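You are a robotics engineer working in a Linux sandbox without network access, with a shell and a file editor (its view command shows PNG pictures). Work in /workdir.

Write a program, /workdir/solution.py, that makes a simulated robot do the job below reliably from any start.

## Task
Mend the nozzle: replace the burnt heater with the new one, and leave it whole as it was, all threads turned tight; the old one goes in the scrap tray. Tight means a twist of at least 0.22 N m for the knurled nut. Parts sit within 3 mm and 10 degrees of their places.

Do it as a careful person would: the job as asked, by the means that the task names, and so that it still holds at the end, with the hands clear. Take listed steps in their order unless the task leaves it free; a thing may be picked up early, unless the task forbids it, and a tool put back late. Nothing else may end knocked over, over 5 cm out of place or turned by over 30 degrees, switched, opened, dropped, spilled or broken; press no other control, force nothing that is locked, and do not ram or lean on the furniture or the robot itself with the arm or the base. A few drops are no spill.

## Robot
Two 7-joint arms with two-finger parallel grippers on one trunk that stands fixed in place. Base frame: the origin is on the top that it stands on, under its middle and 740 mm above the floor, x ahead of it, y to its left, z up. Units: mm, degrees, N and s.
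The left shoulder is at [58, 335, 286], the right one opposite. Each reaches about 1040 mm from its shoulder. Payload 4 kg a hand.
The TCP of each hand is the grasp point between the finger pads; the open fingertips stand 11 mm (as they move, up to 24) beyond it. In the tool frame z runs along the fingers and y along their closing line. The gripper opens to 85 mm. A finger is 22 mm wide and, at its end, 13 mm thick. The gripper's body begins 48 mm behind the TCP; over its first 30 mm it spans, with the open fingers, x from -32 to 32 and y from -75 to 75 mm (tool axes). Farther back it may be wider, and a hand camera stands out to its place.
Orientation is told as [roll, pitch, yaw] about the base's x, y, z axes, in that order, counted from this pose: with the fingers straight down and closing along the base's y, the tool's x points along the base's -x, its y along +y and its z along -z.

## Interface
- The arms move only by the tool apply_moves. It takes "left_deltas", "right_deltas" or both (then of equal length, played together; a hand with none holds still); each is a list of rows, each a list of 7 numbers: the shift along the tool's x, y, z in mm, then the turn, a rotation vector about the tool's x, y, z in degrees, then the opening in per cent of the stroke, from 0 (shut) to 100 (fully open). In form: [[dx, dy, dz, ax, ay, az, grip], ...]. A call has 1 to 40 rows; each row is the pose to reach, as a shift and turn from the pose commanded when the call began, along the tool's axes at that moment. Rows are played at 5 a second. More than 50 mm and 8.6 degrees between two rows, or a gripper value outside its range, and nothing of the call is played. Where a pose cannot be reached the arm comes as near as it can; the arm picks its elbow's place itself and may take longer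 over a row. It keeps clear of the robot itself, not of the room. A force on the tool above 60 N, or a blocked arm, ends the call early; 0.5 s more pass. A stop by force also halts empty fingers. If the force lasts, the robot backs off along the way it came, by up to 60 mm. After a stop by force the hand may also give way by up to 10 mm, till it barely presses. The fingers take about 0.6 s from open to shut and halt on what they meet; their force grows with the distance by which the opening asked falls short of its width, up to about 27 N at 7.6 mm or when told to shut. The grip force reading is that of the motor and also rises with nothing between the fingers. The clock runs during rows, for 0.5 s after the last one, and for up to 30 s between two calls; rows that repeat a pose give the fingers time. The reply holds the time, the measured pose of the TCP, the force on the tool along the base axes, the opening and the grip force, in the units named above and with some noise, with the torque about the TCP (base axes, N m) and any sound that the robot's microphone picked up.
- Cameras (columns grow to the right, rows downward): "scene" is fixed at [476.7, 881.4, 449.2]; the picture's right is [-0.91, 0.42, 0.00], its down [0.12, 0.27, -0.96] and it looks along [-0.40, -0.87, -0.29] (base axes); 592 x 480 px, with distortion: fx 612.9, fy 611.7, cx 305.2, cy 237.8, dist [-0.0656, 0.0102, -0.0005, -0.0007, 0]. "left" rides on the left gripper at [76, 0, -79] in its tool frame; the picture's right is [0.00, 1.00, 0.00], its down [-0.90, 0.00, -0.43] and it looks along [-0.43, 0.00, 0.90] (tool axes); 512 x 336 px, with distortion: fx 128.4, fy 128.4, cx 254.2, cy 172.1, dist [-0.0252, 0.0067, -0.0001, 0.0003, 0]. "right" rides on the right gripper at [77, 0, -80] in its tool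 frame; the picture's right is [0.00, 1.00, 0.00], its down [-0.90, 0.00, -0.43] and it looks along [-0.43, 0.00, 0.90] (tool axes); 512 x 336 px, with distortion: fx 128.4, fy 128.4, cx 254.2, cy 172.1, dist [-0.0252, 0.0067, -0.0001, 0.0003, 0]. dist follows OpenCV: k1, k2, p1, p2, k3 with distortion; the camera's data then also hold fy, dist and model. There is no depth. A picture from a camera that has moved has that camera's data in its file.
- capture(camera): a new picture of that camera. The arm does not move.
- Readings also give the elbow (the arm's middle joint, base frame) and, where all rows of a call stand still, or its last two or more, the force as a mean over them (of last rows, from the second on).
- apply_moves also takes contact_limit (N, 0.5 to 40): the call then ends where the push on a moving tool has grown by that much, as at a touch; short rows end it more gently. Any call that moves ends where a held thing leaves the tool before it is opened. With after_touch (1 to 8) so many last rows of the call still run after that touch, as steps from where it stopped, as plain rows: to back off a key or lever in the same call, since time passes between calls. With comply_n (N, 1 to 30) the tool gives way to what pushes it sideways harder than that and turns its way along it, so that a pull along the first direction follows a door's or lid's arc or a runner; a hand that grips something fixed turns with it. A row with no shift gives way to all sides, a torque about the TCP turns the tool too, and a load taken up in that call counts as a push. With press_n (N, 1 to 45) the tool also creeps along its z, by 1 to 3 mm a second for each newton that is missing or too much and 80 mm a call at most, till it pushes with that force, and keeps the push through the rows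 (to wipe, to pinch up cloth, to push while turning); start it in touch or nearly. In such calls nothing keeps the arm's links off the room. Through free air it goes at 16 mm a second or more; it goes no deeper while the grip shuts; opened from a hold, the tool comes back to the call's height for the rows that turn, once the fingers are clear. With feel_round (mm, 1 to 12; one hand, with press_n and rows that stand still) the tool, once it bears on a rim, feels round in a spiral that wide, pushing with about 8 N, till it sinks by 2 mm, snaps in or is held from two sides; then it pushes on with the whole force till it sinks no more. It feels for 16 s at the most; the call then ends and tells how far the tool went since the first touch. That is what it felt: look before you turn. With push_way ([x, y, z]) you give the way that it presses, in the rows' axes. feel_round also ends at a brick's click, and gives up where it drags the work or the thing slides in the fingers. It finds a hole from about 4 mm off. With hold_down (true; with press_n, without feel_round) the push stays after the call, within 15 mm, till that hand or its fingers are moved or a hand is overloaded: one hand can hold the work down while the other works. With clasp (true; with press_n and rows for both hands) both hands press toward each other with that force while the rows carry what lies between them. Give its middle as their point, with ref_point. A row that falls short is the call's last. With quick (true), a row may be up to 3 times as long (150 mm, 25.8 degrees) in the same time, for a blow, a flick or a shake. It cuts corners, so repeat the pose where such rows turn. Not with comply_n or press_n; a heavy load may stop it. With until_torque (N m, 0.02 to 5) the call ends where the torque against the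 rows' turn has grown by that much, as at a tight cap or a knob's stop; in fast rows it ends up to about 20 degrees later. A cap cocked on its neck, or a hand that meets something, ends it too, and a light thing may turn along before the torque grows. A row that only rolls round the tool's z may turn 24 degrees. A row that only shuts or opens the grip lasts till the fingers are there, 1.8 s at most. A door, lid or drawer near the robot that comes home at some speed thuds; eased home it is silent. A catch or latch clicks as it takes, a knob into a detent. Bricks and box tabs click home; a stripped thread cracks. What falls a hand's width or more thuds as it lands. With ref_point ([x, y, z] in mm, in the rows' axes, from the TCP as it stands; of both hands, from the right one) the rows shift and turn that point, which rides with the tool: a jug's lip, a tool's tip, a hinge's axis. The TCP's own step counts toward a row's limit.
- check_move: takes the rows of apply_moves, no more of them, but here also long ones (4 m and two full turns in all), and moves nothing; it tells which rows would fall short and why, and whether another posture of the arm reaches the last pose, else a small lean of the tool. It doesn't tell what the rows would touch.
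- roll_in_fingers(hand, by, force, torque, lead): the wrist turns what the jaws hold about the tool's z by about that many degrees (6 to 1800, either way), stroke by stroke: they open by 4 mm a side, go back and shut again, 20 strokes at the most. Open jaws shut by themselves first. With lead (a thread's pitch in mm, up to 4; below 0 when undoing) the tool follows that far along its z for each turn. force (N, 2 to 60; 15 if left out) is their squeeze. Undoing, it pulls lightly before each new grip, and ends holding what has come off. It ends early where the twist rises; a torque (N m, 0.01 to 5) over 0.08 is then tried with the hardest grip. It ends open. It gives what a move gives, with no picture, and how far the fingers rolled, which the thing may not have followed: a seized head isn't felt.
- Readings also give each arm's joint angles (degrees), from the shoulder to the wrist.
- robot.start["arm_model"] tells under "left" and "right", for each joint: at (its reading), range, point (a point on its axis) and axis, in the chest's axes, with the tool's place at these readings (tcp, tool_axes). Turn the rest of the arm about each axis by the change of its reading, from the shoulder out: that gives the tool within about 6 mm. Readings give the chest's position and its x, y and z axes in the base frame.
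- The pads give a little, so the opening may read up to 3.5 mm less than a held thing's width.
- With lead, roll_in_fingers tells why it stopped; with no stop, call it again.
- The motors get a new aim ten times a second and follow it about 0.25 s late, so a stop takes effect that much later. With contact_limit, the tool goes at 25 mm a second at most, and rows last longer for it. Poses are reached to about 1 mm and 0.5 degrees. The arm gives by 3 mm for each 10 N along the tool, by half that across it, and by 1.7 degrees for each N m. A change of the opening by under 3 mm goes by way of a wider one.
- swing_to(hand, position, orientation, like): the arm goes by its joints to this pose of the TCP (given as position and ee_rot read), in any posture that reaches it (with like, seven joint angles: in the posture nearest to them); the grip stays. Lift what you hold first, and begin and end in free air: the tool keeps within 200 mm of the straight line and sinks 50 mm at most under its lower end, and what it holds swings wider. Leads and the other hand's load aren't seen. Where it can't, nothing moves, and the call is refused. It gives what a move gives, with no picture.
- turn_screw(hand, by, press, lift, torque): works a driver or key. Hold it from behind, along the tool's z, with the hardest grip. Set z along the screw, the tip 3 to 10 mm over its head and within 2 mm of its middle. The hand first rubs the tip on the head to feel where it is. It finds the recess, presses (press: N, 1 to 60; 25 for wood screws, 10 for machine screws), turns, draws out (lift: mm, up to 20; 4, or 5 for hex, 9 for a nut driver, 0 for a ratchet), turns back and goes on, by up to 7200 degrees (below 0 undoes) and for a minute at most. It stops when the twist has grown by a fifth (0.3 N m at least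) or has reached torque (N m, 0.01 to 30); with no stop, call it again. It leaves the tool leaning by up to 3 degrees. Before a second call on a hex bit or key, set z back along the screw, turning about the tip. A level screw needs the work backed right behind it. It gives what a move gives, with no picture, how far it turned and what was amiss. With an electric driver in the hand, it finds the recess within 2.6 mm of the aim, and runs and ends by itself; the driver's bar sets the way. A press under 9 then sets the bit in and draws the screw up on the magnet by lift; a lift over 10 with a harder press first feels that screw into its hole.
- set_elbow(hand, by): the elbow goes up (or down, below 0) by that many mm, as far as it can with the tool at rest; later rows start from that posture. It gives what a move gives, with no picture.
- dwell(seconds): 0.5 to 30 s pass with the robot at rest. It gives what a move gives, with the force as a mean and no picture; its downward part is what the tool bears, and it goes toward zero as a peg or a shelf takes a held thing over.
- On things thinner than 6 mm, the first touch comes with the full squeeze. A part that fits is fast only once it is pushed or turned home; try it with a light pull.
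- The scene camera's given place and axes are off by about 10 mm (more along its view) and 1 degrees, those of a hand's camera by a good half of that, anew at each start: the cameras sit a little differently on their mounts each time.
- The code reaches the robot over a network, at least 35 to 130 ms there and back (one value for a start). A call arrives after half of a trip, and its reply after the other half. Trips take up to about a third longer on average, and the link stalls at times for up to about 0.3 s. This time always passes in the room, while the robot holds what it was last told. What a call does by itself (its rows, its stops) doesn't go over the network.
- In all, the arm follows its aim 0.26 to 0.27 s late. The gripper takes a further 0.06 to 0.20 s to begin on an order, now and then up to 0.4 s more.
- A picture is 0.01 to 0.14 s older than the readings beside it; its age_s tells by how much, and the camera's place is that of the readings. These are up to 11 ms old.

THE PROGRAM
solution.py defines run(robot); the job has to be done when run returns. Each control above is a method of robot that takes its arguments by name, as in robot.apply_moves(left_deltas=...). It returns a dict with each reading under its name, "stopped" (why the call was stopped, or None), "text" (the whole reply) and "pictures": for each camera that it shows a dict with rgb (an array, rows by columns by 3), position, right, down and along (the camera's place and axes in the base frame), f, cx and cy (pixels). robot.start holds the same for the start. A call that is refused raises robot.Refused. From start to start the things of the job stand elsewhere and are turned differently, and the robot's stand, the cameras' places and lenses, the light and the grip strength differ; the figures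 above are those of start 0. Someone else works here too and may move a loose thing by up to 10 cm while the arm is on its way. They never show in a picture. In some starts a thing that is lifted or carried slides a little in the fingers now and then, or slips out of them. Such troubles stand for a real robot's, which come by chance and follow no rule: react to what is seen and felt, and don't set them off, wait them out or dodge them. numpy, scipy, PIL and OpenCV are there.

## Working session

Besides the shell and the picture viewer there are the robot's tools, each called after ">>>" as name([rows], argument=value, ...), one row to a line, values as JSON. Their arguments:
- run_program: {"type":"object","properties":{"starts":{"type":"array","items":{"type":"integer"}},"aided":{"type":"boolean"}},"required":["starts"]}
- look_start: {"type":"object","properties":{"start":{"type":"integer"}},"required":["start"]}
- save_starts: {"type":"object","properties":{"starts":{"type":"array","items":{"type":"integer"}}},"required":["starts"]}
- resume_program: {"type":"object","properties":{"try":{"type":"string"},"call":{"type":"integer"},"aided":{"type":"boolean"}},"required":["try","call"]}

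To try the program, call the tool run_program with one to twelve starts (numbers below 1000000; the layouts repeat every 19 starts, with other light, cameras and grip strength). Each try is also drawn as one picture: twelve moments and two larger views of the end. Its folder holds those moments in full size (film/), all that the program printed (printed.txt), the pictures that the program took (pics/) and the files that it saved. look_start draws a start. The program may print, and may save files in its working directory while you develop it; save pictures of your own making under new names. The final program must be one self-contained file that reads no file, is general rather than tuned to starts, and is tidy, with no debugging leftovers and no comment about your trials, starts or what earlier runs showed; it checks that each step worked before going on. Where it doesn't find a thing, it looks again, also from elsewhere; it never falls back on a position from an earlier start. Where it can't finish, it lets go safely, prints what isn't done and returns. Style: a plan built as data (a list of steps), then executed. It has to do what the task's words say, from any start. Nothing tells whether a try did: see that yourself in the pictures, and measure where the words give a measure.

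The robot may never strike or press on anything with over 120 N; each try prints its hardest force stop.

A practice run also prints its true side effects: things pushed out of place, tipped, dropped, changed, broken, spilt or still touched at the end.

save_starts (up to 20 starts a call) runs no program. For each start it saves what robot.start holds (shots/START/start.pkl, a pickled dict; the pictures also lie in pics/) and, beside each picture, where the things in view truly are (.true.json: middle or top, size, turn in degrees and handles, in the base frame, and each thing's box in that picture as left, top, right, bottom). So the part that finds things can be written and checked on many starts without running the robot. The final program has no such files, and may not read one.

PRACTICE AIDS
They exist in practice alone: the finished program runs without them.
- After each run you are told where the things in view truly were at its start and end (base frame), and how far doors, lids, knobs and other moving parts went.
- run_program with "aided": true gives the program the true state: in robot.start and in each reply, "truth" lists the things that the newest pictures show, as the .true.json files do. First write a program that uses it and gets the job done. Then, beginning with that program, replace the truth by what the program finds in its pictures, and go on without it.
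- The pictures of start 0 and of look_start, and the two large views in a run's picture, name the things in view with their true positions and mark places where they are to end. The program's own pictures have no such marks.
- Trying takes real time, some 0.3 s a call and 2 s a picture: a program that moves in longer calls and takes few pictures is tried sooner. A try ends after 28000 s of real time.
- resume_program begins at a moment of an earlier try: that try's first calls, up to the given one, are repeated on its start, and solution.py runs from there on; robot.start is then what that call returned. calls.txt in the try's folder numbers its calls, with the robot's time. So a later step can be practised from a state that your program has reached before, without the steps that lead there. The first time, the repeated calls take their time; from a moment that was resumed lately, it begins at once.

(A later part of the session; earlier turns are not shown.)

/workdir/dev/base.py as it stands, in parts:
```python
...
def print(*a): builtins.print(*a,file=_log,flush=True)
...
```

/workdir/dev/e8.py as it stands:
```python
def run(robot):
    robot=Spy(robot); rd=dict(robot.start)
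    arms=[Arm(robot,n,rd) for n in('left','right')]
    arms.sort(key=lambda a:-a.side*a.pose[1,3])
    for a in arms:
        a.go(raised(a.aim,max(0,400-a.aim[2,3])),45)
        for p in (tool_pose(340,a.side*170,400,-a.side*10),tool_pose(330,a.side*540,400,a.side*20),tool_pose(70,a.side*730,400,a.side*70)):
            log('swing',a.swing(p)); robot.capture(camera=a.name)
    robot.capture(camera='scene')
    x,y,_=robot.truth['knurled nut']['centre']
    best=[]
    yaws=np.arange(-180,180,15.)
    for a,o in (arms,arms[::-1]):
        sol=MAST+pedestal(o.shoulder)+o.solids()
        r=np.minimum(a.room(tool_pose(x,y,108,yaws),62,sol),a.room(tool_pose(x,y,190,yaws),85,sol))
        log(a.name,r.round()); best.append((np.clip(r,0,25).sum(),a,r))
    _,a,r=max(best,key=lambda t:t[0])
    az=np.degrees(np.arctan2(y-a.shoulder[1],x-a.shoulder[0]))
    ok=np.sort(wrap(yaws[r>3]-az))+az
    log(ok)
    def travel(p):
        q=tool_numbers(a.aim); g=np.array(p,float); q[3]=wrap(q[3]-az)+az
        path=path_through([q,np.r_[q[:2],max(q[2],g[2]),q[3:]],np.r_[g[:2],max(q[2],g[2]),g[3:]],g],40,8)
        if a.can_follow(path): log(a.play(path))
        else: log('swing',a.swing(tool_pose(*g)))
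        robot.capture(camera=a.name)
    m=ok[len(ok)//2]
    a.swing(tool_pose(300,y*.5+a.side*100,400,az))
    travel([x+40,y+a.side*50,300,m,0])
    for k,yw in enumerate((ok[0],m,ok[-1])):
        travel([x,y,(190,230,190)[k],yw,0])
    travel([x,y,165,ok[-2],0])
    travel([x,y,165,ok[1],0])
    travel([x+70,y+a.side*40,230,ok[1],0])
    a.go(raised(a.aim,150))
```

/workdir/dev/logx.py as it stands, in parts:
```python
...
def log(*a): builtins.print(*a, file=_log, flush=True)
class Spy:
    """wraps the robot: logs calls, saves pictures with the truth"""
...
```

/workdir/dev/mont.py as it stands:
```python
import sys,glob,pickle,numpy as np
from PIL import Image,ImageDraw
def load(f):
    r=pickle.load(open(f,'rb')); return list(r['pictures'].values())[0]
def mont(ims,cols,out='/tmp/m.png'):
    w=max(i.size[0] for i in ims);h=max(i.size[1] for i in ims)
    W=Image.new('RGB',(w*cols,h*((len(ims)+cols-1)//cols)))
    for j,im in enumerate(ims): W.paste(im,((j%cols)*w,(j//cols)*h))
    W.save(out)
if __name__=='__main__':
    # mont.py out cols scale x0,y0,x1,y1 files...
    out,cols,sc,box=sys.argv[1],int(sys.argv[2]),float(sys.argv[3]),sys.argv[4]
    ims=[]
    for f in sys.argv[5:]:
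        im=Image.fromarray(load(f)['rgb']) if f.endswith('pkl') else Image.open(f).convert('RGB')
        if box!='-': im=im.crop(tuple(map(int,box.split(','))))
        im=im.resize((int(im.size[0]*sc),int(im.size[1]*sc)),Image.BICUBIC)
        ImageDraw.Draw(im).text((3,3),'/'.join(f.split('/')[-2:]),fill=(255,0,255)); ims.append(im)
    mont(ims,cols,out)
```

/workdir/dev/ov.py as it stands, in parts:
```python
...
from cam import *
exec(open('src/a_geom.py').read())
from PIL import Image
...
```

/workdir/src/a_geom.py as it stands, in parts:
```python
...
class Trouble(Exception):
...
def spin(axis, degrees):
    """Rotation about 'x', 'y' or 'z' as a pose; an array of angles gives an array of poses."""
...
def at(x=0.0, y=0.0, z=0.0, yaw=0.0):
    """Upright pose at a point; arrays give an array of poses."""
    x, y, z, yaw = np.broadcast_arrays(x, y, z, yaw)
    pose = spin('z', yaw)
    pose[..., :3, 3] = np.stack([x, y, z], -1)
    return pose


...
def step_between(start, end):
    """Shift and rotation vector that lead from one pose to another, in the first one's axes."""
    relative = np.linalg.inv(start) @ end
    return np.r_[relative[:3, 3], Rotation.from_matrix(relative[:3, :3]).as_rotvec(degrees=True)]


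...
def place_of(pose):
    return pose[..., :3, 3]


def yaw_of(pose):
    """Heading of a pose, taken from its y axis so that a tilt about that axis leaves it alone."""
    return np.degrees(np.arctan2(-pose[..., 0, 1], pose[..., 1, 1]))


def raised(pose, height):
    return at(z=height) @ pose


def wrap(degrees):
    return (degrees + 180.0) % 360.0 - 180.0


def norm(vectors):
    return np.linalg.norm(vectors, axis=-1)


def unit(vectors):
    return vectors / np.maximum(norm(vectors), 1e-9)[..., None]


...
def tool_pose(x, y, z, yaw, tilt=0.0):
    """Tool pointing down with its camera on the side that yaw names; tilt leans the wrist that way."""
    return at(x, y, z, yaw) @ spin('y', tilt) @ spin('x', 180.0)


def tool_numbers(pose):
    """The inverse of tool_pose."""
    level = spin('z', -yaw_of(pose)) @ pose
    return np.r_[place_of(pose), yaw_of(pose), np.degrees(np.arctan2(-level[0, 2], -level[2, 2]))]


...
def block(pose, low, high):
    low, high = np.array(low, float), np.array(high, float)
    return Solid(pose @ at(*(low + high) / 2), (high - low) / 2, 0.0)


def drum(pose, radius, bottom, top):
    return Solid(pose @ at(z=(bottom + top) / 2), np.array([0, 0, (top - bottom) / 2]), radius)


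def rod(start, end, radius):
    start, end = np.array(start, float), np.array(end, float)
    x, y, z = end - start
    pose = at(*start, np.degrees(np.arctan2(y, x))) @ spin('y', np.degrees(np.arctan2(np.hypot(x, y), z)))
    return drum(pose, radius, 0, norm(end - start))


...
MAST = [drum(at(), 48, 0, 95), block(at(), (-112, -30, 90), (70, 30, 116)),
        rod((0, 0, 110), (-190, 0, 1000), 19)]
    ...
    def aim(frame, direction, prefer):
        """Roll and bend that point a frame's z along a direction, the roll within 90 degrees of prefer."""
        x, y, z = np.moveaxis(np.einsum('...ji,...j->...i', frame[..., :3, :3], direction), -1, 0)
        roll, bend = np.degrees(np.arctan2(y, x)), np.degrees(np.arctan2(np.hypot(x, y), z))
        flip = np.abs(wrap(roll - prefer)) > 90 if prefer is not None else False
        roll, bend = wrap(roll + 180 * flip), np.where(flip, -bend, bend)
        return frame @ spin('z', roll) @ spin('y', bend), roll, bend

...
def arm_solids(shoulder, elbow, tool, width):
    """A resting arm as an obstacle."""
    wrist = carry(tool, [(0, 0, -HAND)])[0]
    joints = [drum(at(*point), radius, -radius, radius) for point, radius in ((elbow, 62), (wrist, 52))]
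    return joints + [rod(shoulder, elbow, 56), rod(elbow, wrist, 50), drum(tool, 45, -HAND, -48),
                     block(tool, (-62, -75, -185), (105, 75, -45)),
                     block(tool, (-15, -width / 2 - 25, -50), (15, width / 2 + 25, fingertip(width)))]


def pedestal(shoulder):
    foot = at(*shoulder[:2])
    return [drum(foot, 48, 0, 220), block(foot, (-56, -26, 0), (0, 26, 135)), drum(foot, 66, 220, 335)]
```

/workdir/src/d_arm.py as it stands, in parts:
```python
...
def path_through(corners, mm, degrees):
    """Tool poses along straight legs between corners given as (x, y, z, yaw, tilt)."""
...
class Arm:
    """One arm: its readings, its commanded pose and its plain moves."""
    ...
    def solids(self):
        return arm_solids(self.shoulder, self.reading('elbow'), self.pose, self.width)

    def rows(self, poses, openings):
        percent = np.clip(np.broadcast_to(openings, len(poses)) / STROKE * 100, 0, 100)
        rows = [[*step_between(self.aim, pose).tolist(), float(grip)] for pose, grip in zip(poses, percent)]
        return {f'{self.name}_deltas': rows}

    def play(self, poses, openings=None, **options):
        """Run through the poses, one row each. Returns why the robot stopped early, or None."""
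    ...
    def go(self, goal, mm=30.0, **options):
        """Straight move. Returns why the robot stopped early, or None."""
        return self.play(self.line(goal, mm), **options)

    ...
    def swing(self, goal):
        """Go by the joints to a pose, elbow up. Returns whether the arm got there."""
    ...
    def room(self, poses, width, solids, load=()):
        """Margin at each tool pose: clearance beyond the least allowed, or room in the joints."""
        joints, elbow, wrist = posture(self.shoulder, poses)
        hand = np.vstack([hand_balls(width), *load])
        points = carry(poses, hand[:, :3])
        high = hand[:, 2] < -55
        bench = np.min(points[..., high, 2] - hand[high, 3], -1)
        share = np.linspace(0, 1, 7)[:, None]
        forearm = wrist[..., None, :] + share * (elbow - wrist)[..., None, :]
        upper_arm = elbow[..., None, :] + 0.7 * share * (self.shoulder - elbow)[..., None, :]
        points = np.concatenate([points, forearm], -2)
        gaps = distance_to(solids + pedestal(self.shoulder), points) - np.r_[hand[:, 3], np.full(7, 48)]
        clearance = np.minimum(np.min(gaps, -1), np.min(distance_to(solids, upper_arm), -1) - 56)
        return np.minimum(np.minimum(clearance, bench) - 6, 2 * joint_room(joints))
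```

>>> run_program(starts=[0,2,16,18], aided=true)

```text
start 0: the program crashed; ended at 38 s after 18 calls; force stops 0; side effects: none; picture: runs/010_start0/film.png
truly, at the start (base frame, mm): heater middle [176.0, 265.0, 25.0], turned -102.0 degrees; heat guard middle [80.0, 100.0, 80.0], turned 90.0 degrees; clamp ring middle [80.0, 100.0, 115.0], turned 90.0 degrees; knurled nut middle [80.0, 100.0, 126.0], turned 90.0 degrees; burnt heater middle [92.0, 100.0, 75.0], turned 90.0 degrees; scrap tray top [100.0, -180.0, 4.0], turned 87.0 degrees
truly, at the end (base frame, mm): heater middle [176.0, 265.0, 25.0], turned -102.0 degrees; heat guard middle [80.0, 100.0, 80.0], turned 90.0 degrees; clamp ring middle [80.0, 100.0, 115.0], turned 90.0 degrees; knurled nut middle [80.0, 100.0, 126.0], turned 90.0 degrees; burnt heater middle [92.0, 100.0, 75.0], turned 90.0 degrees; scrap tray top [100.0, -180.0, 4.0], turned 87.0 degrees
Traceback (most recent call last):
  File "solution.py", line 380, in run
    travel([x+40,y+a.side*50,300,m,0])
    ~~~~~~^^^^^^^^^^^^^^^^^^^^^^^^^^^^
  File "solution.py", line 375, in travel
    if a.can_follow(path): log(a.play(path))
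                               ~~~~~~^^^^^^
  File "solution.py", line 249, in play
    reply = self.robot.apply_moves(**self.rows(batch, grips), **options)
  File "solution.py", line 335, in f
    try: r = getattr(s.r, name)(**kw)
             ~~~~~~~~~~~~~~~~~~^^^^^^
Refused: row 1 steps farther than a row can; nothing moved

start 2: the program crashed; ended at 37 s after 18 calls; force stops 0; side effects: none; picture: runs/010_start2/film.png
truly, at the start (base frame, mm): heater middle [55.0, -498.0, 25.0], turned -82.0 degrees; heat guard middle [170.0, -250.0, 80.0], turned -90.0 degrees; clamp ring middle [170.0, -250.0, 115.0], turned -90.0 degrees; knurled nut middle [170.0, -250.0, 126.0], turned -90.0 degrees; burnt heater middle [158.0, -250.0, 75.0], turned -90.0 degrees; scrap tray top [150.0, 30.0, 4.0], turned -93.0 degrees; leaflet middle [387.0, -261.0, 133.0], turned -89.0 degrees; resin remover can middle [595.0, 130.0, 91.0], turned -78.0 degrees; scrap tray middle [150.0, 30.0, 15.0], turned -93.0 degrees
truly, at the end (base frame, mm): heater middle [55.0, -498.0, 25.0], turned -82.0 degrees; heat guard middle [170.0, -250.0, 80.0], turned -90.0 degrees; clamp ring middle [170.0, -250.0, 115.0], turned -90.0 degrees; knurled nut middle [170.0, -250.0, 126.0], turned -90.0 degrees; burnt heater middle [158.0, -250.0, 75.0], turned -90.0 degrees; scrap tray top [150.0, 30.0, 4.0], turned -93.0 degrees; leaflet middle [387.0, -261.0, 133.0], turned -89.0 degrees; scrap tray middle [150.0, 30.0, 15.0], turned -93.0 degrees
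Traceback (most recent call last):
  File "solution.py", line 380, in run
    travel([x+40,y+a.side*50,300,m,0])
    ~~~~~~^^^^^^^^^^^^^^^^^^^^^^^^^^^^
  File "solution.py", line 375, in travel
    if a.can_follow(path): log(a.play(path))
                               ~~~~~~^^^^^^
  File "solution.py", line 249, in play
    reply = self.robot.apply_moves(**self.rows(batch, grips), **options)
  File "solution.py", line 335, in f
    try: r = getattr(s.r, name)(**kw)
             ~~~~~~~~~~~~~~~~~~^^^^^^
Refused: row 1 steps farther than a row can; nothing moved

start 16: the program crashed; ended at 42 s after 18 calls; force stops 0; side effects: none; picture: runs/010_start16/film.png
truly, at the start (base frame, mm): heater middle [173.0, 166.0, 25.0], turned -7.0 degrees; heat guard middle [30.0, 100.0, 80.0], turned 90.0 degrees; clamp ring middle [30.0, 100.0, 115.0], turned 90.0 degrees; knurled nut middle [30.0, 100.0, 126.0], turned 90.0 degrees; burnt heater middle [42.0, 100.0, 75.0], turned 90.0 degrees; scrap tray top [50.0, -180.0, 4.0], turned 87.0 degrees
truly, at the end (base frame, mm): heater middle [173.0, 166.0, 25.0], turned -7.0 degrees; heat guard middle [30.0, 100.0, 80.0], turned 90.0 degrees; clamp ring middle [30.0, 100.0, 115.0], turned 90.0 degrees; knurled nut middle [30.0, 100.0, 126.0], turned 90.0 degrees; burnt heater middle [42.0, 100.0, 75.0], turned 90.0 degrees; scrap tray top [50.0, -180.0, 4.0], turned 87.0 degrees
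Traceback (most recent call last):
  File "solution.py", line 380, in run
    travel([x+40,y+a.side*50,300,m,0])
    ~~~~~~^^^^^^^^^^^^^^^^^^^^^^^^^^^^
  File "solution.py", line 375, in travel
    if a.can_follow(path): log(a.play(path))
                               ~~~~~~^^^^^^
  File "solution.py", line 249, in play
    reply = self.robot.apply_moves(**self.rows(batch, grips), **options)
  File "solution.py", line 335, in f
    try: r = getattr(s.r, name)(**kw)
             ~~~~~~~~~~~~~~~~~~^^^^^^
Refused: row 1 steps farther than a row can; nothing moved

start 18: the program crashed; ended at 39 s after 18 calls; force stops 0; side effects: none; picture: runs/010_start18/film.png
truly, at the start (base frame, mm): heater middle [354.0, 26.0, 25.0], turned 2.0 degrees; heat guard middle [230.0, -250.0, 80.0], turned 90.0 degrees; clamp ring middle [230.0, -250.0, 115.0], turned 90.0 degrees; knurled nut middle [230.0, -250.0, 126.0], turned 90.0 degrees; burnt heater middle [242.0, -250.0, 75.0], turned 90.0 degrees; scrap tray top [250.0, -530.0, 4.0], turned 87.0 degrees; scrap tray middle [250.0, -530.0, 15.0], turned 87.0 degrees
truly, at the end (base frame, mm): heater middle [354.0, 26.0, 25.0], turned 2.0 degrees; heat guard middle [230.0, -250.0, 80.0], turned 90.0 degrees; clamp ring middle [230.0, -250.0, 115.0], turned 90.0 degrees; knurled nut middle [230.0, -250.0, 126.0], turned 90.0 degrees; burnt heater middle [242.0, -250.0, 75.0], turned 90.0 degrees; scrap tray top [250.0, -530.0, 4.0], turned 87.0 degrees; resin remover can middle [-195.0, -630.0, 91.0], turned 102.0 degrees
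Traceback (most recent call last):
  File "solution.py", line 380, in run
    travel([x+40,y+a.side*50,300,m,0])
    ~~~~~~^^^^^^^^^^^^^^^^^^^^^^^^^^^^
  File "solution.py", line 375, in travel
    if a.can_follow(path): log(a.play(path))
                               ~~~~~~^^^^^^
  File "solution.py", line 249, in play
    reply = self.robot.apply_moves(**self.rows(batch, grips), **options)
  File "solution.py", line 335, in f
    try: r = getattr(s.r, name)(**kw)
             ~~~~~~~~~~~~~~~~~~^^^^^^
Refused: row 1 steps farther than a row can; nothing moved
```

```bash
cd /workdir; grep -v snap runs/011_start2/log.txt | sed 's/ F\[[^]]*\] T[^ ]* w[^ ]*//' | cut -c1-250; grep -h -e REFUSED -e check -e False runs/01[0-3]*/log.txt | cut -c1-300
```

```text
   #18 REFUSED apply_moves row 1 steps farther than a row can; nothing moved
   #18 REFUSED apply_moves row 1 steps farther than a row can; nothing moved
   #18 REFUSED apply_moves row 1 steps farther than a row can; nothing moved
   #2 REFUSED swing_to it found no way there; nothing moved
swing False
   #18 REFUSED apply_moves row 1 steps farther than a row can; nothing movedgrep: runs/011_start2/log.txt: No such file or directory
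```

```bash
cd /workdir; for s in 16 18; do grep -v snap runs/010_start$s/log.txt | sed 's/ F\[[^]]*\] T[^ ]* w[^ ]*//' | cut -c1-200; done
```

```text
   #1 apply l t1 p[316.0 334.0 417.9] r[0.0 0.0 0.0] q[71 -18 50 95 14 97 159]  
   #2 swing l t11 p[340.3 170.4 399.5] r[-0.1 -0.1 169.8] q[45 1 16 89 0 91 -19]  
swing True
   #4 swing l t15 p[330.0 540.2 400.4] r[0.0 0.0 -160.0] q[-33 4 5 86 0 91 19]  
swing True
   #6 swing l t18 p[69.0 730.4 399.7] r[0.1 0.1 -109.9] q[-87 12 2 76 0 92 19]  
swing True
   #8 apply r t19 p[372.8 53.6 400.9] r[0.1 -0.1 0.0] q[52 26 2 56 -1 98 130]  
   #9 swing r t28 p[340.0 -169.8 400.0] r[-0.1 0.1 -170.2] q[35 1 6 89 0 90 -20]  
swing True
   #11 swing r t31 p[330.2 -540.5 400.4] r[-0.2 0.1 160.3] q[-30 4 8 86 -1 91 19]  
swing True
   #13 swing r t35 p[69.8 -730.0 400.5] r[-0.1 0.0 110.0] q[-88 12 2 76 0 92 19]  
swing True
left [  5.   5.   5.  -4. -17. -13.   4.   5.   5.   5.   5.   5.   5.   5.
   5.   5. -15. -45. -45. -15.   5.   5.   5.   5.]
right [  6.  10.  12.  -4. -17. -22. -52. -38.  -8.   9.   5.   5.   6.  10.
  14.  17.  13.  14.  20.  24.  15.   9.   5.   5.]
[-45. -30. -15.   0.  15.  30.  45.  60.  75.  90. 105. 120. 135. 150.
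 165. 180. 195. 210.]
   #16 swing r t42 p[300.3 -49.6 400.2] r[0.2 -0.2 -85.9] q[44 8 -6 81 1 91 44]  
   #18 REFUSED apply_moves row 1 steps farther than a row can; nothing moved
   #1 apply r t1 p[395.2 -540.5 401.1] r[0.0 0.0 0.0] q[-9 12 31 78 -6 92 -141]  
   #2 swing r t8 p[339.6 -169.6 399.9] r[-0.1 -0.1 -169.9] q[20 1 -10 88 0 90 -20]  
swing True
   #4 swing r t11 p[329.8 -539.9 399.7] r[-0.2 0.2 160.2] q[-30 4 9 86 -1 91 19]  
swing True
   #6 swing r t15 p[70.0 -730.1 399.9] r[0.0 -0.1 110.0] q[-88 12 0 76 0 92 19]  
swing True
   #8 apply l t16 p[457.8 -43.3 400.1] r[0.0 0.0 0.0] q[42 35 -4 40 2 104 136]  
   #9 swing l t24 p[340.3 170.1 399.9] r[0.0 0.2 170.1] q[32 1 3 89 0 90 -20]  
swing True
   #11 swing l t28 p[329.6 540.3 399.9] r[0.2 0.1 -159.9] q[-33 4 6 86 0 91 19]  
swing True
   #13 swing l t32 p[69.5 729.8 400.4] r[0.2 -0.2 -110.1] q[-87 12 3 76 -1 92 20]  
swing True
right [-10. -40. -50. -20.  -9.  -9.  -9.  -9.  -9.  -9.  -9.  -9.  -9.  -9.
  -9.  -9.  -9.  -9.  -9.  -9.  -9.  -9.  -9.  -9.]
left [ 25.  14.  12.  20.  35.  42.  46.  40.  39.  43.  53.  56.  48.  43.
  42.  45.  33.   3. -27. -57. -33.  -3.  27.  37.]
[-2.10000000e+02 -1.95000000e+02 -1.80000000e+02 -1.65000000e+02
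 -1.50000000e+02 -1.35000000e+02 -1.20000000e+02 -1.05000000e+02
 -9.00000000e+01 -7.50000000e+01 -6.00000000e+01 -4.50000000e+01
 -3.00000000e+01 -1.50000000e+01 -1.42108547e-14  1.50000000e+01
  3.00000000e+01  4.50000000e+01  6.00000000e+01]
   #16 swing l t39 p[300.1 -25.7 400.0] r[0.0 0.0 106.3] q[54 16 -2 70 0 94 17]  
   #18 REFUSED apply_moves row 1 steps farther than a row can; nothing moved
```

```bash
cd /workdir; python3 - <<'EOF'
s=open('src/a_geom.py').read()
s=s.replace('''    """Tool pointing down with its camera on the side that yaw names; tilt leans the wrist that way."""
    return at(x, y, z, yaw) @ spin('y', tilt) @ spin('x', 180.0)''','''    """Tool pointing down, its camera looking towards yaw; tilt leans the wrist that way."""
    return at(x, y, z, yaw) @ spin('y', tilt + 180.0)''')
open('src/a_geom.py','w').write(s)
s=open('dev/e8.py').read()
s=s.replace("400,-a.side*10)","400,180-a.side*10)").replace("400,a.side*20)","400,180+a.side*20)").replace("400,a.side*70)","400,180+a.side*70)").replace("x-a.shoulder[0]))","x-a.shoulder[0]))+180")
open('dev/e8.py','w').write(s)
EOF
cat src/a_geom.py src/d_arm.py dev/logx.py dev/e8.py > solution.py
```

```text
(no output)
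```

>>> run_program(starts=[0,2,16,18], aided=true)

```text
start 0: the program ran to its end; ended at 72 s after 38 calls; force stops 0; side effects: none; picture: runs/011_start0/film.png
truly, at the start (base frame, mm): heater middle [176.0, 265.0, 25.0], turned -102.0 degrees; heat guard middle [80.0, 100.0, 80.0], turned 90.0 degrees; clamp ring middle [80.0, 100.0, 115.0], turned 90.0 degrees; knurled nut middle [80.0, 100.0, 126.0], turned 90.0 degrees; burnt heater middle [92.0, 100.0, 75.0], turned 90.0 degrees; scrap tray top [100.0, -180.0, 4.0], turned 87.0 degrees
truly, at the end (base frame, mm): heater middle [176.0, 265.0, 25.0], turned -102.0 degrees; heat guard middle [80.0, 100.0, 80.0], turned 90.0 degrees; clamp ring middle [80.0, 100.0, 115.0], turned 90.0 degrees; knurled nut middle [80.0, 100.0, 126.0], turned 90.0 degrees; burnt heater middle [92.0, 100.0, 75.0], turned 90.0 degrees; scrap tray top [100.0, -180.0, 4.0], turned 87.0 degrees; scrap tray middle [100.0, -180.0, 15.0], turned 87.0 degrees; leaflet middle [-183.0, 138.0, 133.0], turned 97.0 degrees

start 2: the program crashed; ended at 45 s after 28 calls; force stops 0; side effects: none; picture: runs/011_start2/film.png
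truly, at the start (base frame, mm): heater middle [55.0, -498.0, 25.0], turned -82.0 degrees; heat guard middle [170.0, -250.0, 80.0], turned -90.0 degrees; clamp ring middle [170.0, -250.0, 115.0], turned -90.0 degrees; knurled nut middle [170.0, -250.0, 126.0], turned -90.0 degrees; burnt heater middle [158.0, -250.0, 75.0], turned -90.0 degrees; scrap tray top [150.0, 30.0, 4.0], turned -93.0 degrees; leaflet middle [387.0, -261.0, 133.0], turned -89.0 degrees; resin remover can middle [595.0, 130.0, 91.0], turned -78.0 degrees; scrap tray middle [150.0, 30.0, 15.0], turned -93.0 degrees
truly, at the end (base frame, mm): heater middle [55.0, -498.0, 25.0], turned -82.0 degrees; heat guard middle [170.0, -250.0, 80.0], turned -90.0 degrees; clamp ring middle [170.0, -250.0, 115.0], turned -90.0 degrees; knurled nut middle [170.0, -250.0, 126.0], turned -90.0 degrees; burnt heater middle [158.0, -250.0, 75.0], turned -90.0 degrees; scrap tray top [150.0, 30.0, 4.0], turned -93.0 degrees; leaflet middle [387.0, -261.0, 133.0], turned -89.0 degrees; scrap tray middle [150.0, 30.0, 15.0], turned -93.0 degrees
Traceback (most recent call last):
  File "solution.py", line 383, in run
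    travel([x,y,165,ok[-2],0])
                    ~~^^^^
IndexError: index -2 is out of bounds for axis 0 with size 1

start 16: the program ran to its end; ended at 75 s after 38 calls; force stops 0; side effects: none; picture: runs/011_start16/film.png
truly, at the start (base frame, mm): heater middle [173.0, 166.0, 25.0], turned -7.0 degrees; heat guard middle [30.0, 100.0, 80.0], turned 90.0 degrees; clamp ring middle [30.0, 100.0, 115.0], turned 90.0 degrees; knurled nut middle [30.0, 100.0, 126.0], turned 90.0 degrees; burnt heater middle [42.0, 100.0, 75.0], turned 90.0 degrees; scrap tray top [50.0, -180.0, 4.0], turned 87.0 degrees
truly, at the end (base frame, mm): heater middle [173.0, 166.0, 25.0], turned -7.0 degrees; heat guard middle [30.0, 100.0, 80.0], turned 90.0 degrees; clamp ring middle [30.0, 100.0, 115.0], turned 90.0 degrees; knurled nut middle [30.0, 100.0, 126.0], turned 90.0 degrees; burnt heater middle [42.0, 100.0, 75.0], turned 90.0 degrees; scrap tray top [50.0, -180.0, 4.0], turned 87.0 degrees; scrap tray middle [50.0, -180.0, 15.0], turned 87.0 degrees

start 18: the program ran to its end; ended at 75 s after 38 calls; force stops 0; side effects: none; picture: runs/011_start18/film.png
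truly, at the start (base frame, mm): heater middle [354.0, 26.0, 25.0], turned 2.0 degrees; heat guard middle [230.0, -250.0, 80.0], turned 90.0 degrees; clamp ring middle [230.0, -250.0, 115.0], turned 90.0 degrees; knurled nut middle [230.0, -250.0, 126.0], turned 90.0 degrees; burnt heater middle [242.0, -250.0, 75.0], turned 90.0 degrees; scrap tray top [250.0, -530.0, 4.0], turned 87.0 degrees; scrap tray middle [250.0, -530.0, 15.0], turned 87.0 degrees
truly, at the end (base frame, mm): heater middle [354.0, 26.0, 25.0], turned 2.0 degrees; heat guard middle [230.0, -250.0, 80.0], turned 90.0 degrees; clamp ring middle [230.0, -250.0, 115.0], turned 90.0 degrees; knurled nut middle [230.0, -250.0, 126.0], turned 90.0 degrees; burnt heater middle [242.0, -250.0, 75.0], turned 90.0 degrees; scrap tray top [250.0, -530.0, 4.0], turned 87.0 degrees; resin remover can middle [-195.0, -630.0, 91.0], turned 102.0 degrees
```

```bash
cd /workdir; for s in 2 16; do grep -v snap runs/011_start$s/log.txt | tail -n 17| grep '#' | sed 's/ F\[[^]]*\] T[^ ]* w[^ ]*//' | cut -c1-200; done; grep -e REFUSED -e check -e False runs/011*/log.txt | cut -c1-330
```

```text
   #13 swing l t30 p[69.5 730.2 400.4] r[0.2 -0.2 -110.2] q[-88 12 1 76 0 92 19]  
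   #16 swing l t37 p[300.2 -24.9 400.4] r[0.1 -0.1 100.9] q[54 16 -2 71 0 94 23]  
   #18 apply l t40 p[209.4 -202.3 298.4] r[0.1 -0.2 165.0] q[77 35 6 60 -4 86 -57]  
   #21 apply l t42 p[169.2 -250.8 189.9] r[0.1 -0.1 164.9] q[82 44 7 64 -5 73 -61]  
   #24 apply l t44 p[169.7 -250.3 228.0] r[0.1 -0.1 165.0] q[82 42 7 59 -5 79 -61]  
   #27 apply l t45 p[169.3 -250.3 189.3] r[0.1 -0.1 165.0] q[82 44 6 64 -5 73 -61]  
   #16 swing r t42 p[299.8 -50.1 399.2] r[0.2 -0.2 -86.1] q[46 8 -4 81 1 91 44]  
   #18 apply r t45 p[68.3 51.1 300.3] r[0.1 -0.3 -90.0] q[74 12 -18 95 4 74 -3]  
   #21 apply r t50 p[29.2 99.7 189.0] r[-0.1 0.0 135.1] q[95 24 2 100 -1 56 -138]  
   #24 apply r t55 p[30.0 100.2 230.0] r[0.0 -0.1 -90.2] q[74 24 -29 95 12 65 -16]  
   #27 apply r t59 p[28.8 101.4 189.8] r[-0.1 -0.1 30.0] q[58 35 -56 98 32 64 86]  
   #30 apply r t60 p[29.8 100.2 164.4] r[-0.1 -0.1 15.2] q[61 35 -50 101 31 59 72]  
   #32 check right hand would fall short: row 25, 26, 27, 28 (row 25: joint 6, 7 at its end (1 is at the shoulder ... t: row 25, 26, 27, 28 (row 25: joint 6, 7 at its end (1 is at the shoulder); short
   #33 swing r t71 p[30.0 100.0 165.0] r[-0.1 -0.1 150.3] q[95 25 1 102 -1 52 -123]  
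   #36 apply r t73 p[100.1 60.9 228.8] r[-0.1 -0.2 150.3] q[86 16 3 103 -1 61 -112]  
   #38 apply r t75 p[100.9 60.6 380.0] r[-0.2 -0.2 150.3] q[86 10 2 81 0 88 -113]  
runs/011_start0/log.txt:   #32 check right hand would fall short: row 24, 25, 26, 27, 28, 29, 30 (row 24: joint 6, 7 at its end (1 is at  ... 5, 26, 27, 28, 29, 30 (row 24: joint 6, 7 at its end (1 is at the shoulder); short by 1.0 mm and 56.0 degrees; another posture of the arm reaches the last pose)
runs/011_start16/log.txt:   #32 check right hand would fall short: row 25, 26, 27, 28 (row 25: joint 6, 7 at its end (1 is at the shoulder ... t: row 25, 26, 27, 28 (row 25: joint 6, 7 at its end (1 is at the shoulder); short by 1.0 mm and 31.0 degrees; another posture of the arm reaches the last pose)
runs/011_start18/log.txt:   #32 check left hand would fall short: row 24, 25, 26, 27, 28, 29, 30, 31, 32 (row 24: joint 7 at its end (1 is ... , 27, 28, 29, 30, 31, 32 (row 24: joint 7 at its end (1 is at the shoulder); short by 0.0 mm and 81.0 degrees; another posture of the arm reaches the last pose)
runs/011_start2/log.txt:   #2 REFUSED swing_to it found no way there; nothing moved
runs/011_start2/log.txt:swing False
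```

```bash
cd /workdir; grep -A3 -e '^left' -e '^right' runs/011_start2/log.txt | head -8 | cut -c1-150; R=runs/011_start18; python3 dev/mont.py /tmp/m.png 3 1.2 - $R/snap00[0-57-9]*.pkl
```

```text
right [-24. -24. -24. -24. -24. -24. -24. -24. -24. -24. -24. -24. -24. -28.
 -48. -42. -25. -24. -24. -24. -24. -24. -24. -24.]
left [  2.  -5. -10.  -9.  -4.  -9. -39. -51. -21. -12.  -5.  -8. -16. -28.
 -39. -38. -25. -15.  -6.  -7. -13. -12.  -5.   7.]
[165.]
   #16 swing l t37 p[300.2 -24.9 400.4] r[0.1 -0.1 100.9] F[0.6 0.6 -0.3] T0.00 w85.3 q[54 16 -2 71 0 94 23]  
```

View /tmp/m.png

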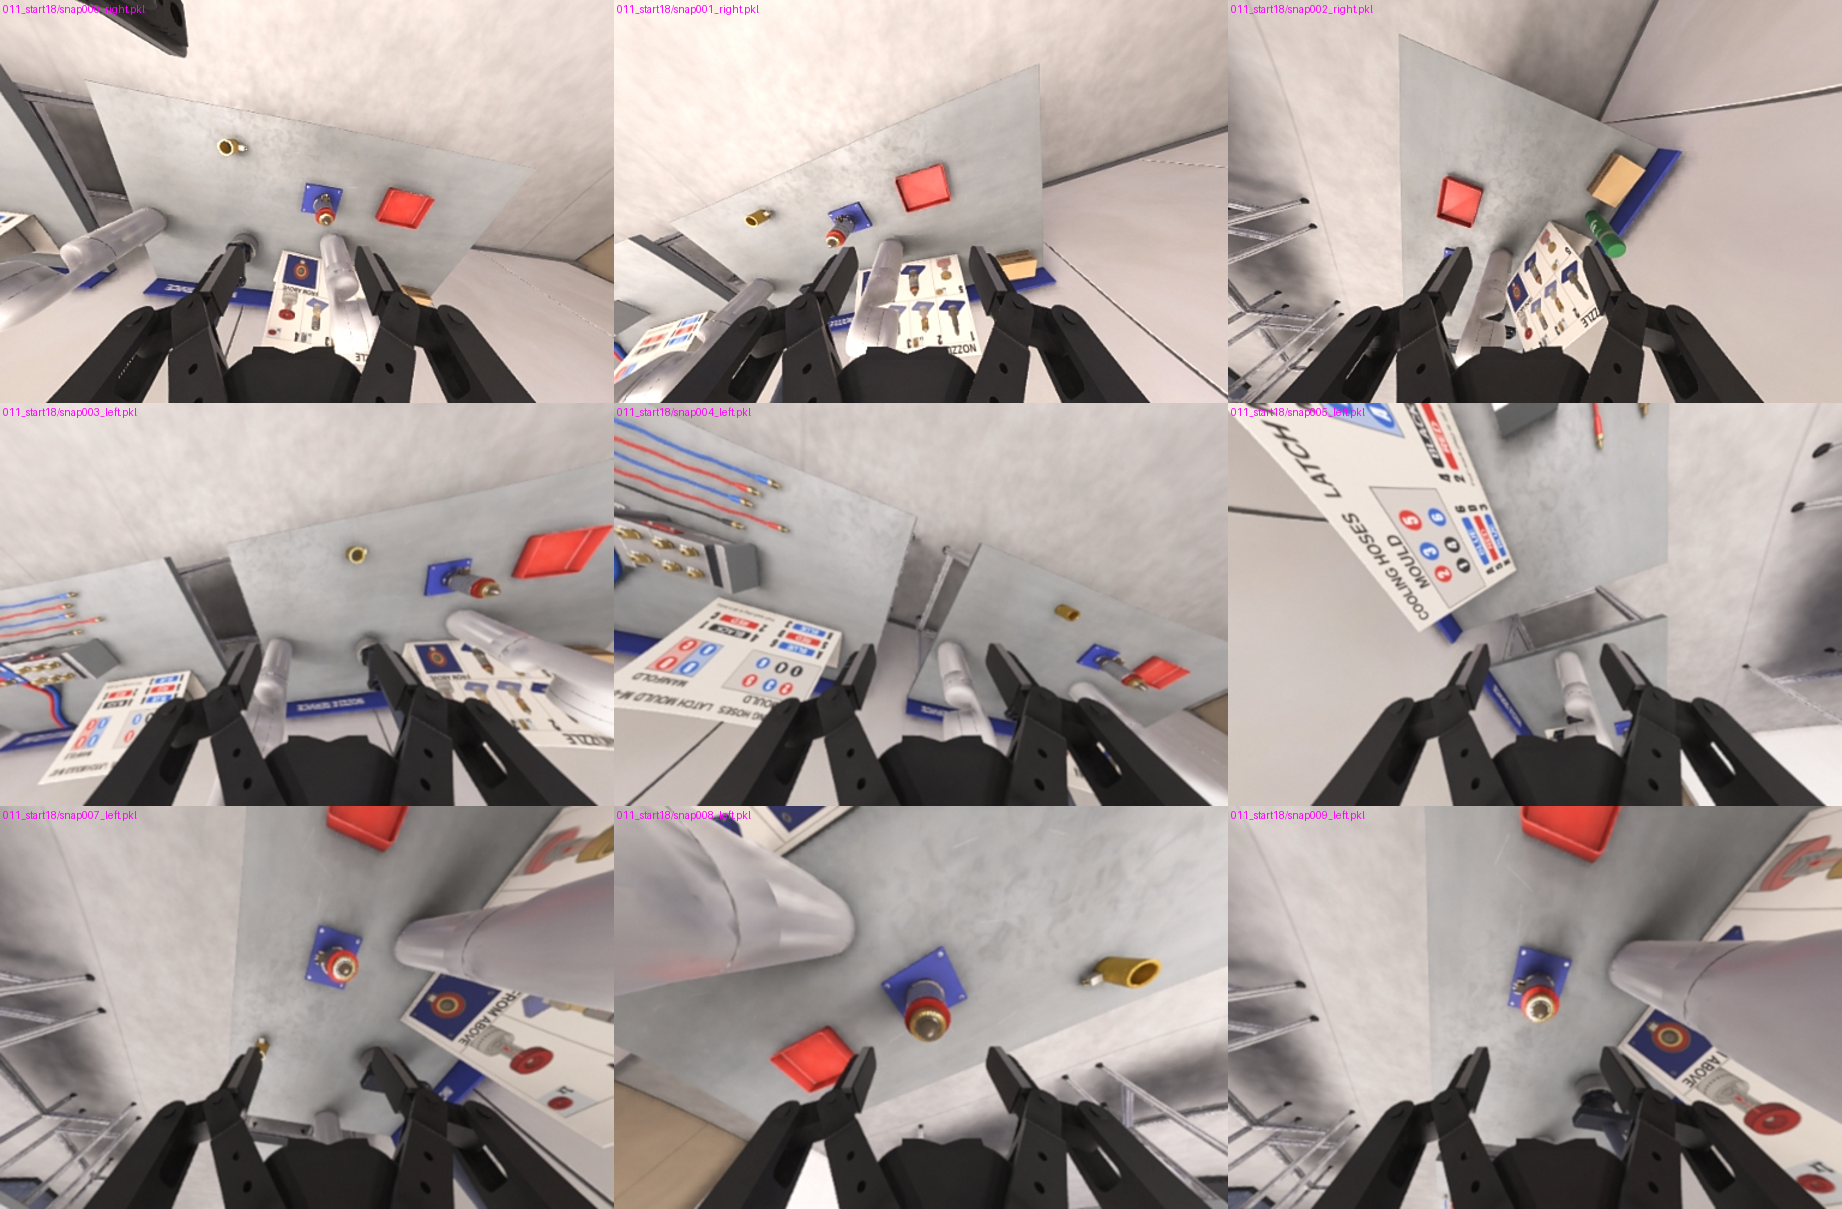

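```bash
cd /workdir; python3 - <<'EOF'
s=open('src/d_arm.py').read()
s=s.replace('''        rows = [[*step_between(self.aim, pose).tolist(), float(grip)] for pose, grip in zip(poses, percent)]
''','''        rows, turn = [], np.zeros(3)
        for pose, grip in zip(poses, percent):
            shift, short = np.split(step_between(self.aim, pose), 2)
            turn = min(short, short - 360 * unit(short), key=lambda way: norm(way - turn))
            rows.append(np.r_[shift, turn, grip].tolist())
''')
open('src/d_arm.py','w').write(s)
EOF
cat > dev/e9.py <<'EOF'
def run(robot):
    robot=Spy(robot); rd=dict(robot.start); out=open('out.txt','w')
    L,R=[Arm(robot,n,rd) for n in('left','right')]
    for az in (-90,-120):
        R.swing(tool_pose(60+380*np.cos(np.radians(az)),-330+380*np.sin(np.radians(az)),450,az+180))
        if az==-90: L.swing(tool_pose(250,-150,350,110))
        for yaw in (-15,10,35,60,85,110,135,160,185,215,245):
            L.play(path_through([tool_numbers(L.aim)*[1,1,1,0,1]+[0,0,0,wrap(yaw_of(L.aim)-110)+110,0],[240,-200,300,yaw,0]],40,8))
            res=[]
            for z in (260,190,108):
                path=path_through([[240,-200,300,yaw,0],[240,-200,z,yaw,0],[170,-250,z,yaw,0],[130,-279,z,yaw,0]],10,8)[-14:]
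                t=robot.check_move(**L.rows(path,85))['text']
                m=L.room(tool_pose(170,-250,z,yaw),85,MAST+pedestal(R.shoulder)+R.solids())
                import re
                k=re.search(r'\(row (\d+): ([^;]*)',t)
                d=norm(place_of(path[int(k[1])-1])[:2]-[60,-330]) if k else 0
                res.append('%d:%.0f (%.0f) %s'%(z,d,m,k[2][:45] if k else ''))
            builtins.print(az,yaw,res,file=out,flush=True)
            if yaw in (35,215): robot.capture(camera='left')
EOF
cat src/a_geom.py src/d_arm.py dev/logx.py dev/e9.py > solution.py
```

```text
(no output)
```

>>> run_program(starts=[2], aided=true)

```text
start 2: the program ran to its end; ended at 60 s after 95 calls; force stops 0; side effects: none; picture: runs/012_start2/film.png
truly, at the start (base frame, mm): heater middle [55.0, -498.0, 25.0], turned -82.0 degrees; heat guard middle [170.0, -250.0, 80.0], turned -90.0 degrees; clamp ring middle [170.0, -250.0, 115.0], turned -90.0 degrees; knurled nut middle [170.0, -250.0, 126.0], turned -90.0 degrees; burnt heater middle [158.0, -250.0, 75.0], turned -90.0 degrees; scrap tray top [150.0, 30.0, 4.0], turned -93.0 degrees; leaflet middle [387.0, -261.0, 133.0], turned -89.0 degrees; resin remover can middle [595.0, 130.0, 91.0], turned -78.0 degrees; scrap tray middle [150.0, 30.0, 15.0], turned -93.0 degrees
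truly, at the end (base frame, mm): heater middle [55.0, -498.0, 25.0], turned -82.0 degrees; heat guard middle [170.0, -250.0, 80.0], turned -90.0 degrees; clamp ring middle [170.0, -250.0, 115.0], turned -90.0 degrees; knurled nut middle [170.0, -250.0, 126.0], turned -90.0 degrees; burnt heater middle [158.0, -250.0, 75.0], turned -90.0 degrees; scrap tray top [150.0, 30.0, 4.0], turned -93.0 degrees; leaflet middle [387.0, -261.0, 133.0], turned -89.0 degrees; scrap tray middle [150.0, 30.0, 15.0], turned -93.0 degrees
```

```bash
cd /workdir; tr -d "'" < runs/012_start2/out.txt; grep -m1 check runs/012_start2/log.txt; grep -c STOP runs/012_start2/log.txt
```

```text
-90 -15 [260:106 (7) the arm would meet the other arm, 190:116 (1) the arm would meet the other arm, 108:126 (-8) the arm would meet the other arm]
-90 10 [260:87 (-12) the arm would meet the other arm, 190:136 (-22) the arm would meet the other arm, 108:136 (-18) the arm would meet the other arm]
-90 35 [260:116 (-23) the arm would meet the other arm, 190:155 (-40) the arm would meet the other arm, "108:146 (-22) the arm would meet the robots body"]
-90 60 [260:106 (-13) the arm would meet the other arm, 190:146 (-25) the arm would meet the other arm, 108:136 (-18) the arm would meet the other arm]
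-90 85 [260:106 (9) the arm would meet the other arm, 190:126 (0) the arm would meet the other arm, 108:126 (-9) the arm would meet the other arm]
-90 110 [260:126 (-10) the arm would meet the other arm, 190:126 (-10) the arm would meet the other arm, 108:116 (8) the arm would meet the other arm]
-90 135 [260:136 (-12) the arm would meet the other arm, 190:126 (-12) the arm would meet the other arm, "108:126 (6) the arm would meet the robots body"]
-90 160 [260:116 (2) the arm would meet the other arm, 190:116 (2) the arm would meet the other arm, 108:106 (18) the arm would meet the other arm]
-90 185 [260:96 (8) the arm would meet the other arm, 190:106 (-1) the arm would meet the other arm, 108:106 (2) the arm would meet the other arm]
-90 215 [260:0 (1) , 190:116 (-10) the arm would meet the other arm, "108:106 (-7) the arm would meet the robots body"]
-90 245 [260:87 (7) the arm would meet the other arm, 190:116 (-2) the arm would meet the other arm, 108:106 (0) the arm would meet the other arm]
-120 -15 [260:106 (7) the arm would meet the other arm, 190:106 (1) the arm would meet the other arm, 108:116 (-8) the arm would meet the other arm]
-120 10 [260:106 (-12) the arm would meet the other arm, 190:126 (-22) the arm would meet the other arm, 108:136 (-18) the arm would meet the other arm]
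-120 35 [260:106 (-21) the arm would meet the other arm, 190:146 (-40) the arm would meet the other arm, "108:146 (-22) the arm would meet the robots body"]
-120 60 [260:106 (-13) the arm would meet the other arm, 190:146 (-25) the arm would meet the other arm, 108:136 (-18) the arm would meet the other arm]
-120 85 [260:96 (9) the arm would meet the other arm, 190:126 (0) the arm would meet the other arm, 108:126 (-9) the arm would meet the other arm]
-120 110 [260:116 (-10) the arm would meet the other arm, 190:116 (-10) the arm would meet the other arm, "108:116 (8) the arm would meet the robots body"]
-120 135 [260:126 (-12) the arm would meet the other arm, 190:126 (-12) the arm would meet the other arm, "108:126 (6) the arm would meet the robots body"]
-120 160 [260:116 (2) the arm would meet the other arm, 190:106 (2) the arm would meet the other arm, 108:106 (18) the arm would meet the other arm]
-120 185 [260:96 (8) the arm would meet the other arm, 190:106 (-1) the arm would meet the other arm, 108:106 (2) the arm would meet the other arm]
-120 215 [260:0 (1) , 190:106 (-10) the arm would meet the other arm, "108:106 (-7) the arm would meet the robots body"]
-120 245 [260:0 (7) , 190:106 (-2) the arm would meet the other arm, 108:106 (0) the arm would meet the other arm]
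   #4 check left hand would fall short: row 12, 13, 14 (row 12: the arm would meet the other arm; short by 12.0  ...  would fall short: row 12, 13, 14 (row 12: the arm would meet the other arm; short by 12.0 mm and 0.0 degrees; no clear posture reaches the last pose from here)
0
```

```bash
cd /workdir
python3 - <<'EOF'
s=open('src/a_geom.py').read()
s=s.replace("drum(foot, 48, 0, 220), block(foot, (-56, -26, 0), (0, 26, 135)), drum(foot, 66, 220, 335)","drum(foot, 47, 0, 230), block(foot, (-56, -26, 0), (0, 26, 135)), drum(foot, 59, 230, 330)")
s=s.replace("rod(shoulder, elbow, 56), rod(elbow, wrist, 50)","rod(shoulder, elbow, 52), rod(elbow, wrist, 48)")
open('src/a_geom.py','w').write(s)
s=open('src/d_arm.py').read()
s=s.replace("np.minimum(clearance, bench) - 6,","np.minimum(clearance, bench - 8),")
open('src/d_arm.py','w').write(s)
s=open('dev/e8.py').read()
a=s.index('    for a in arms:'); b=s.index("    robot.capture(camera='scene')")
s=s[:a]+'''    for k,a in enumerate(arms):
        a.go(raised(a.aim,max(0,400-a.aim[2,3])),45)
        for p in (tool_pose(330,a.side*100,400,180-a.side*10),tool_pose(330,a.side*450,400,180+a.side*10),tool_pose(-30,a.side*670,450,180+a.side*90))[1-k:]:
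            log('swing',a.swing(p)); robot.capture(camera=a.name)
'''+s[b:]
s=s.replace("ok=np.sort(wrap(yaws[r>3]-az))+az","ok=np.sort(wrap(yaws[r>1]-az)); ok=ok[np.abs(ok)<125]+az").replace("    travel([x,y,165,ok[-2],0])\n","").replace("[x,y,165,ok[1],0]","[x,y,165,ok[-2],0]").replace("230,ok[1],0]","230,m,0]").replace("    a.go(raised(a.aim,150))\n","")
open('dev/e8.py','w').write(s)
EOF
cat src/a_geom.py src/d_arm.py dev/logx.py dev/e8.py > solution.py
```

```text
(no output)
```

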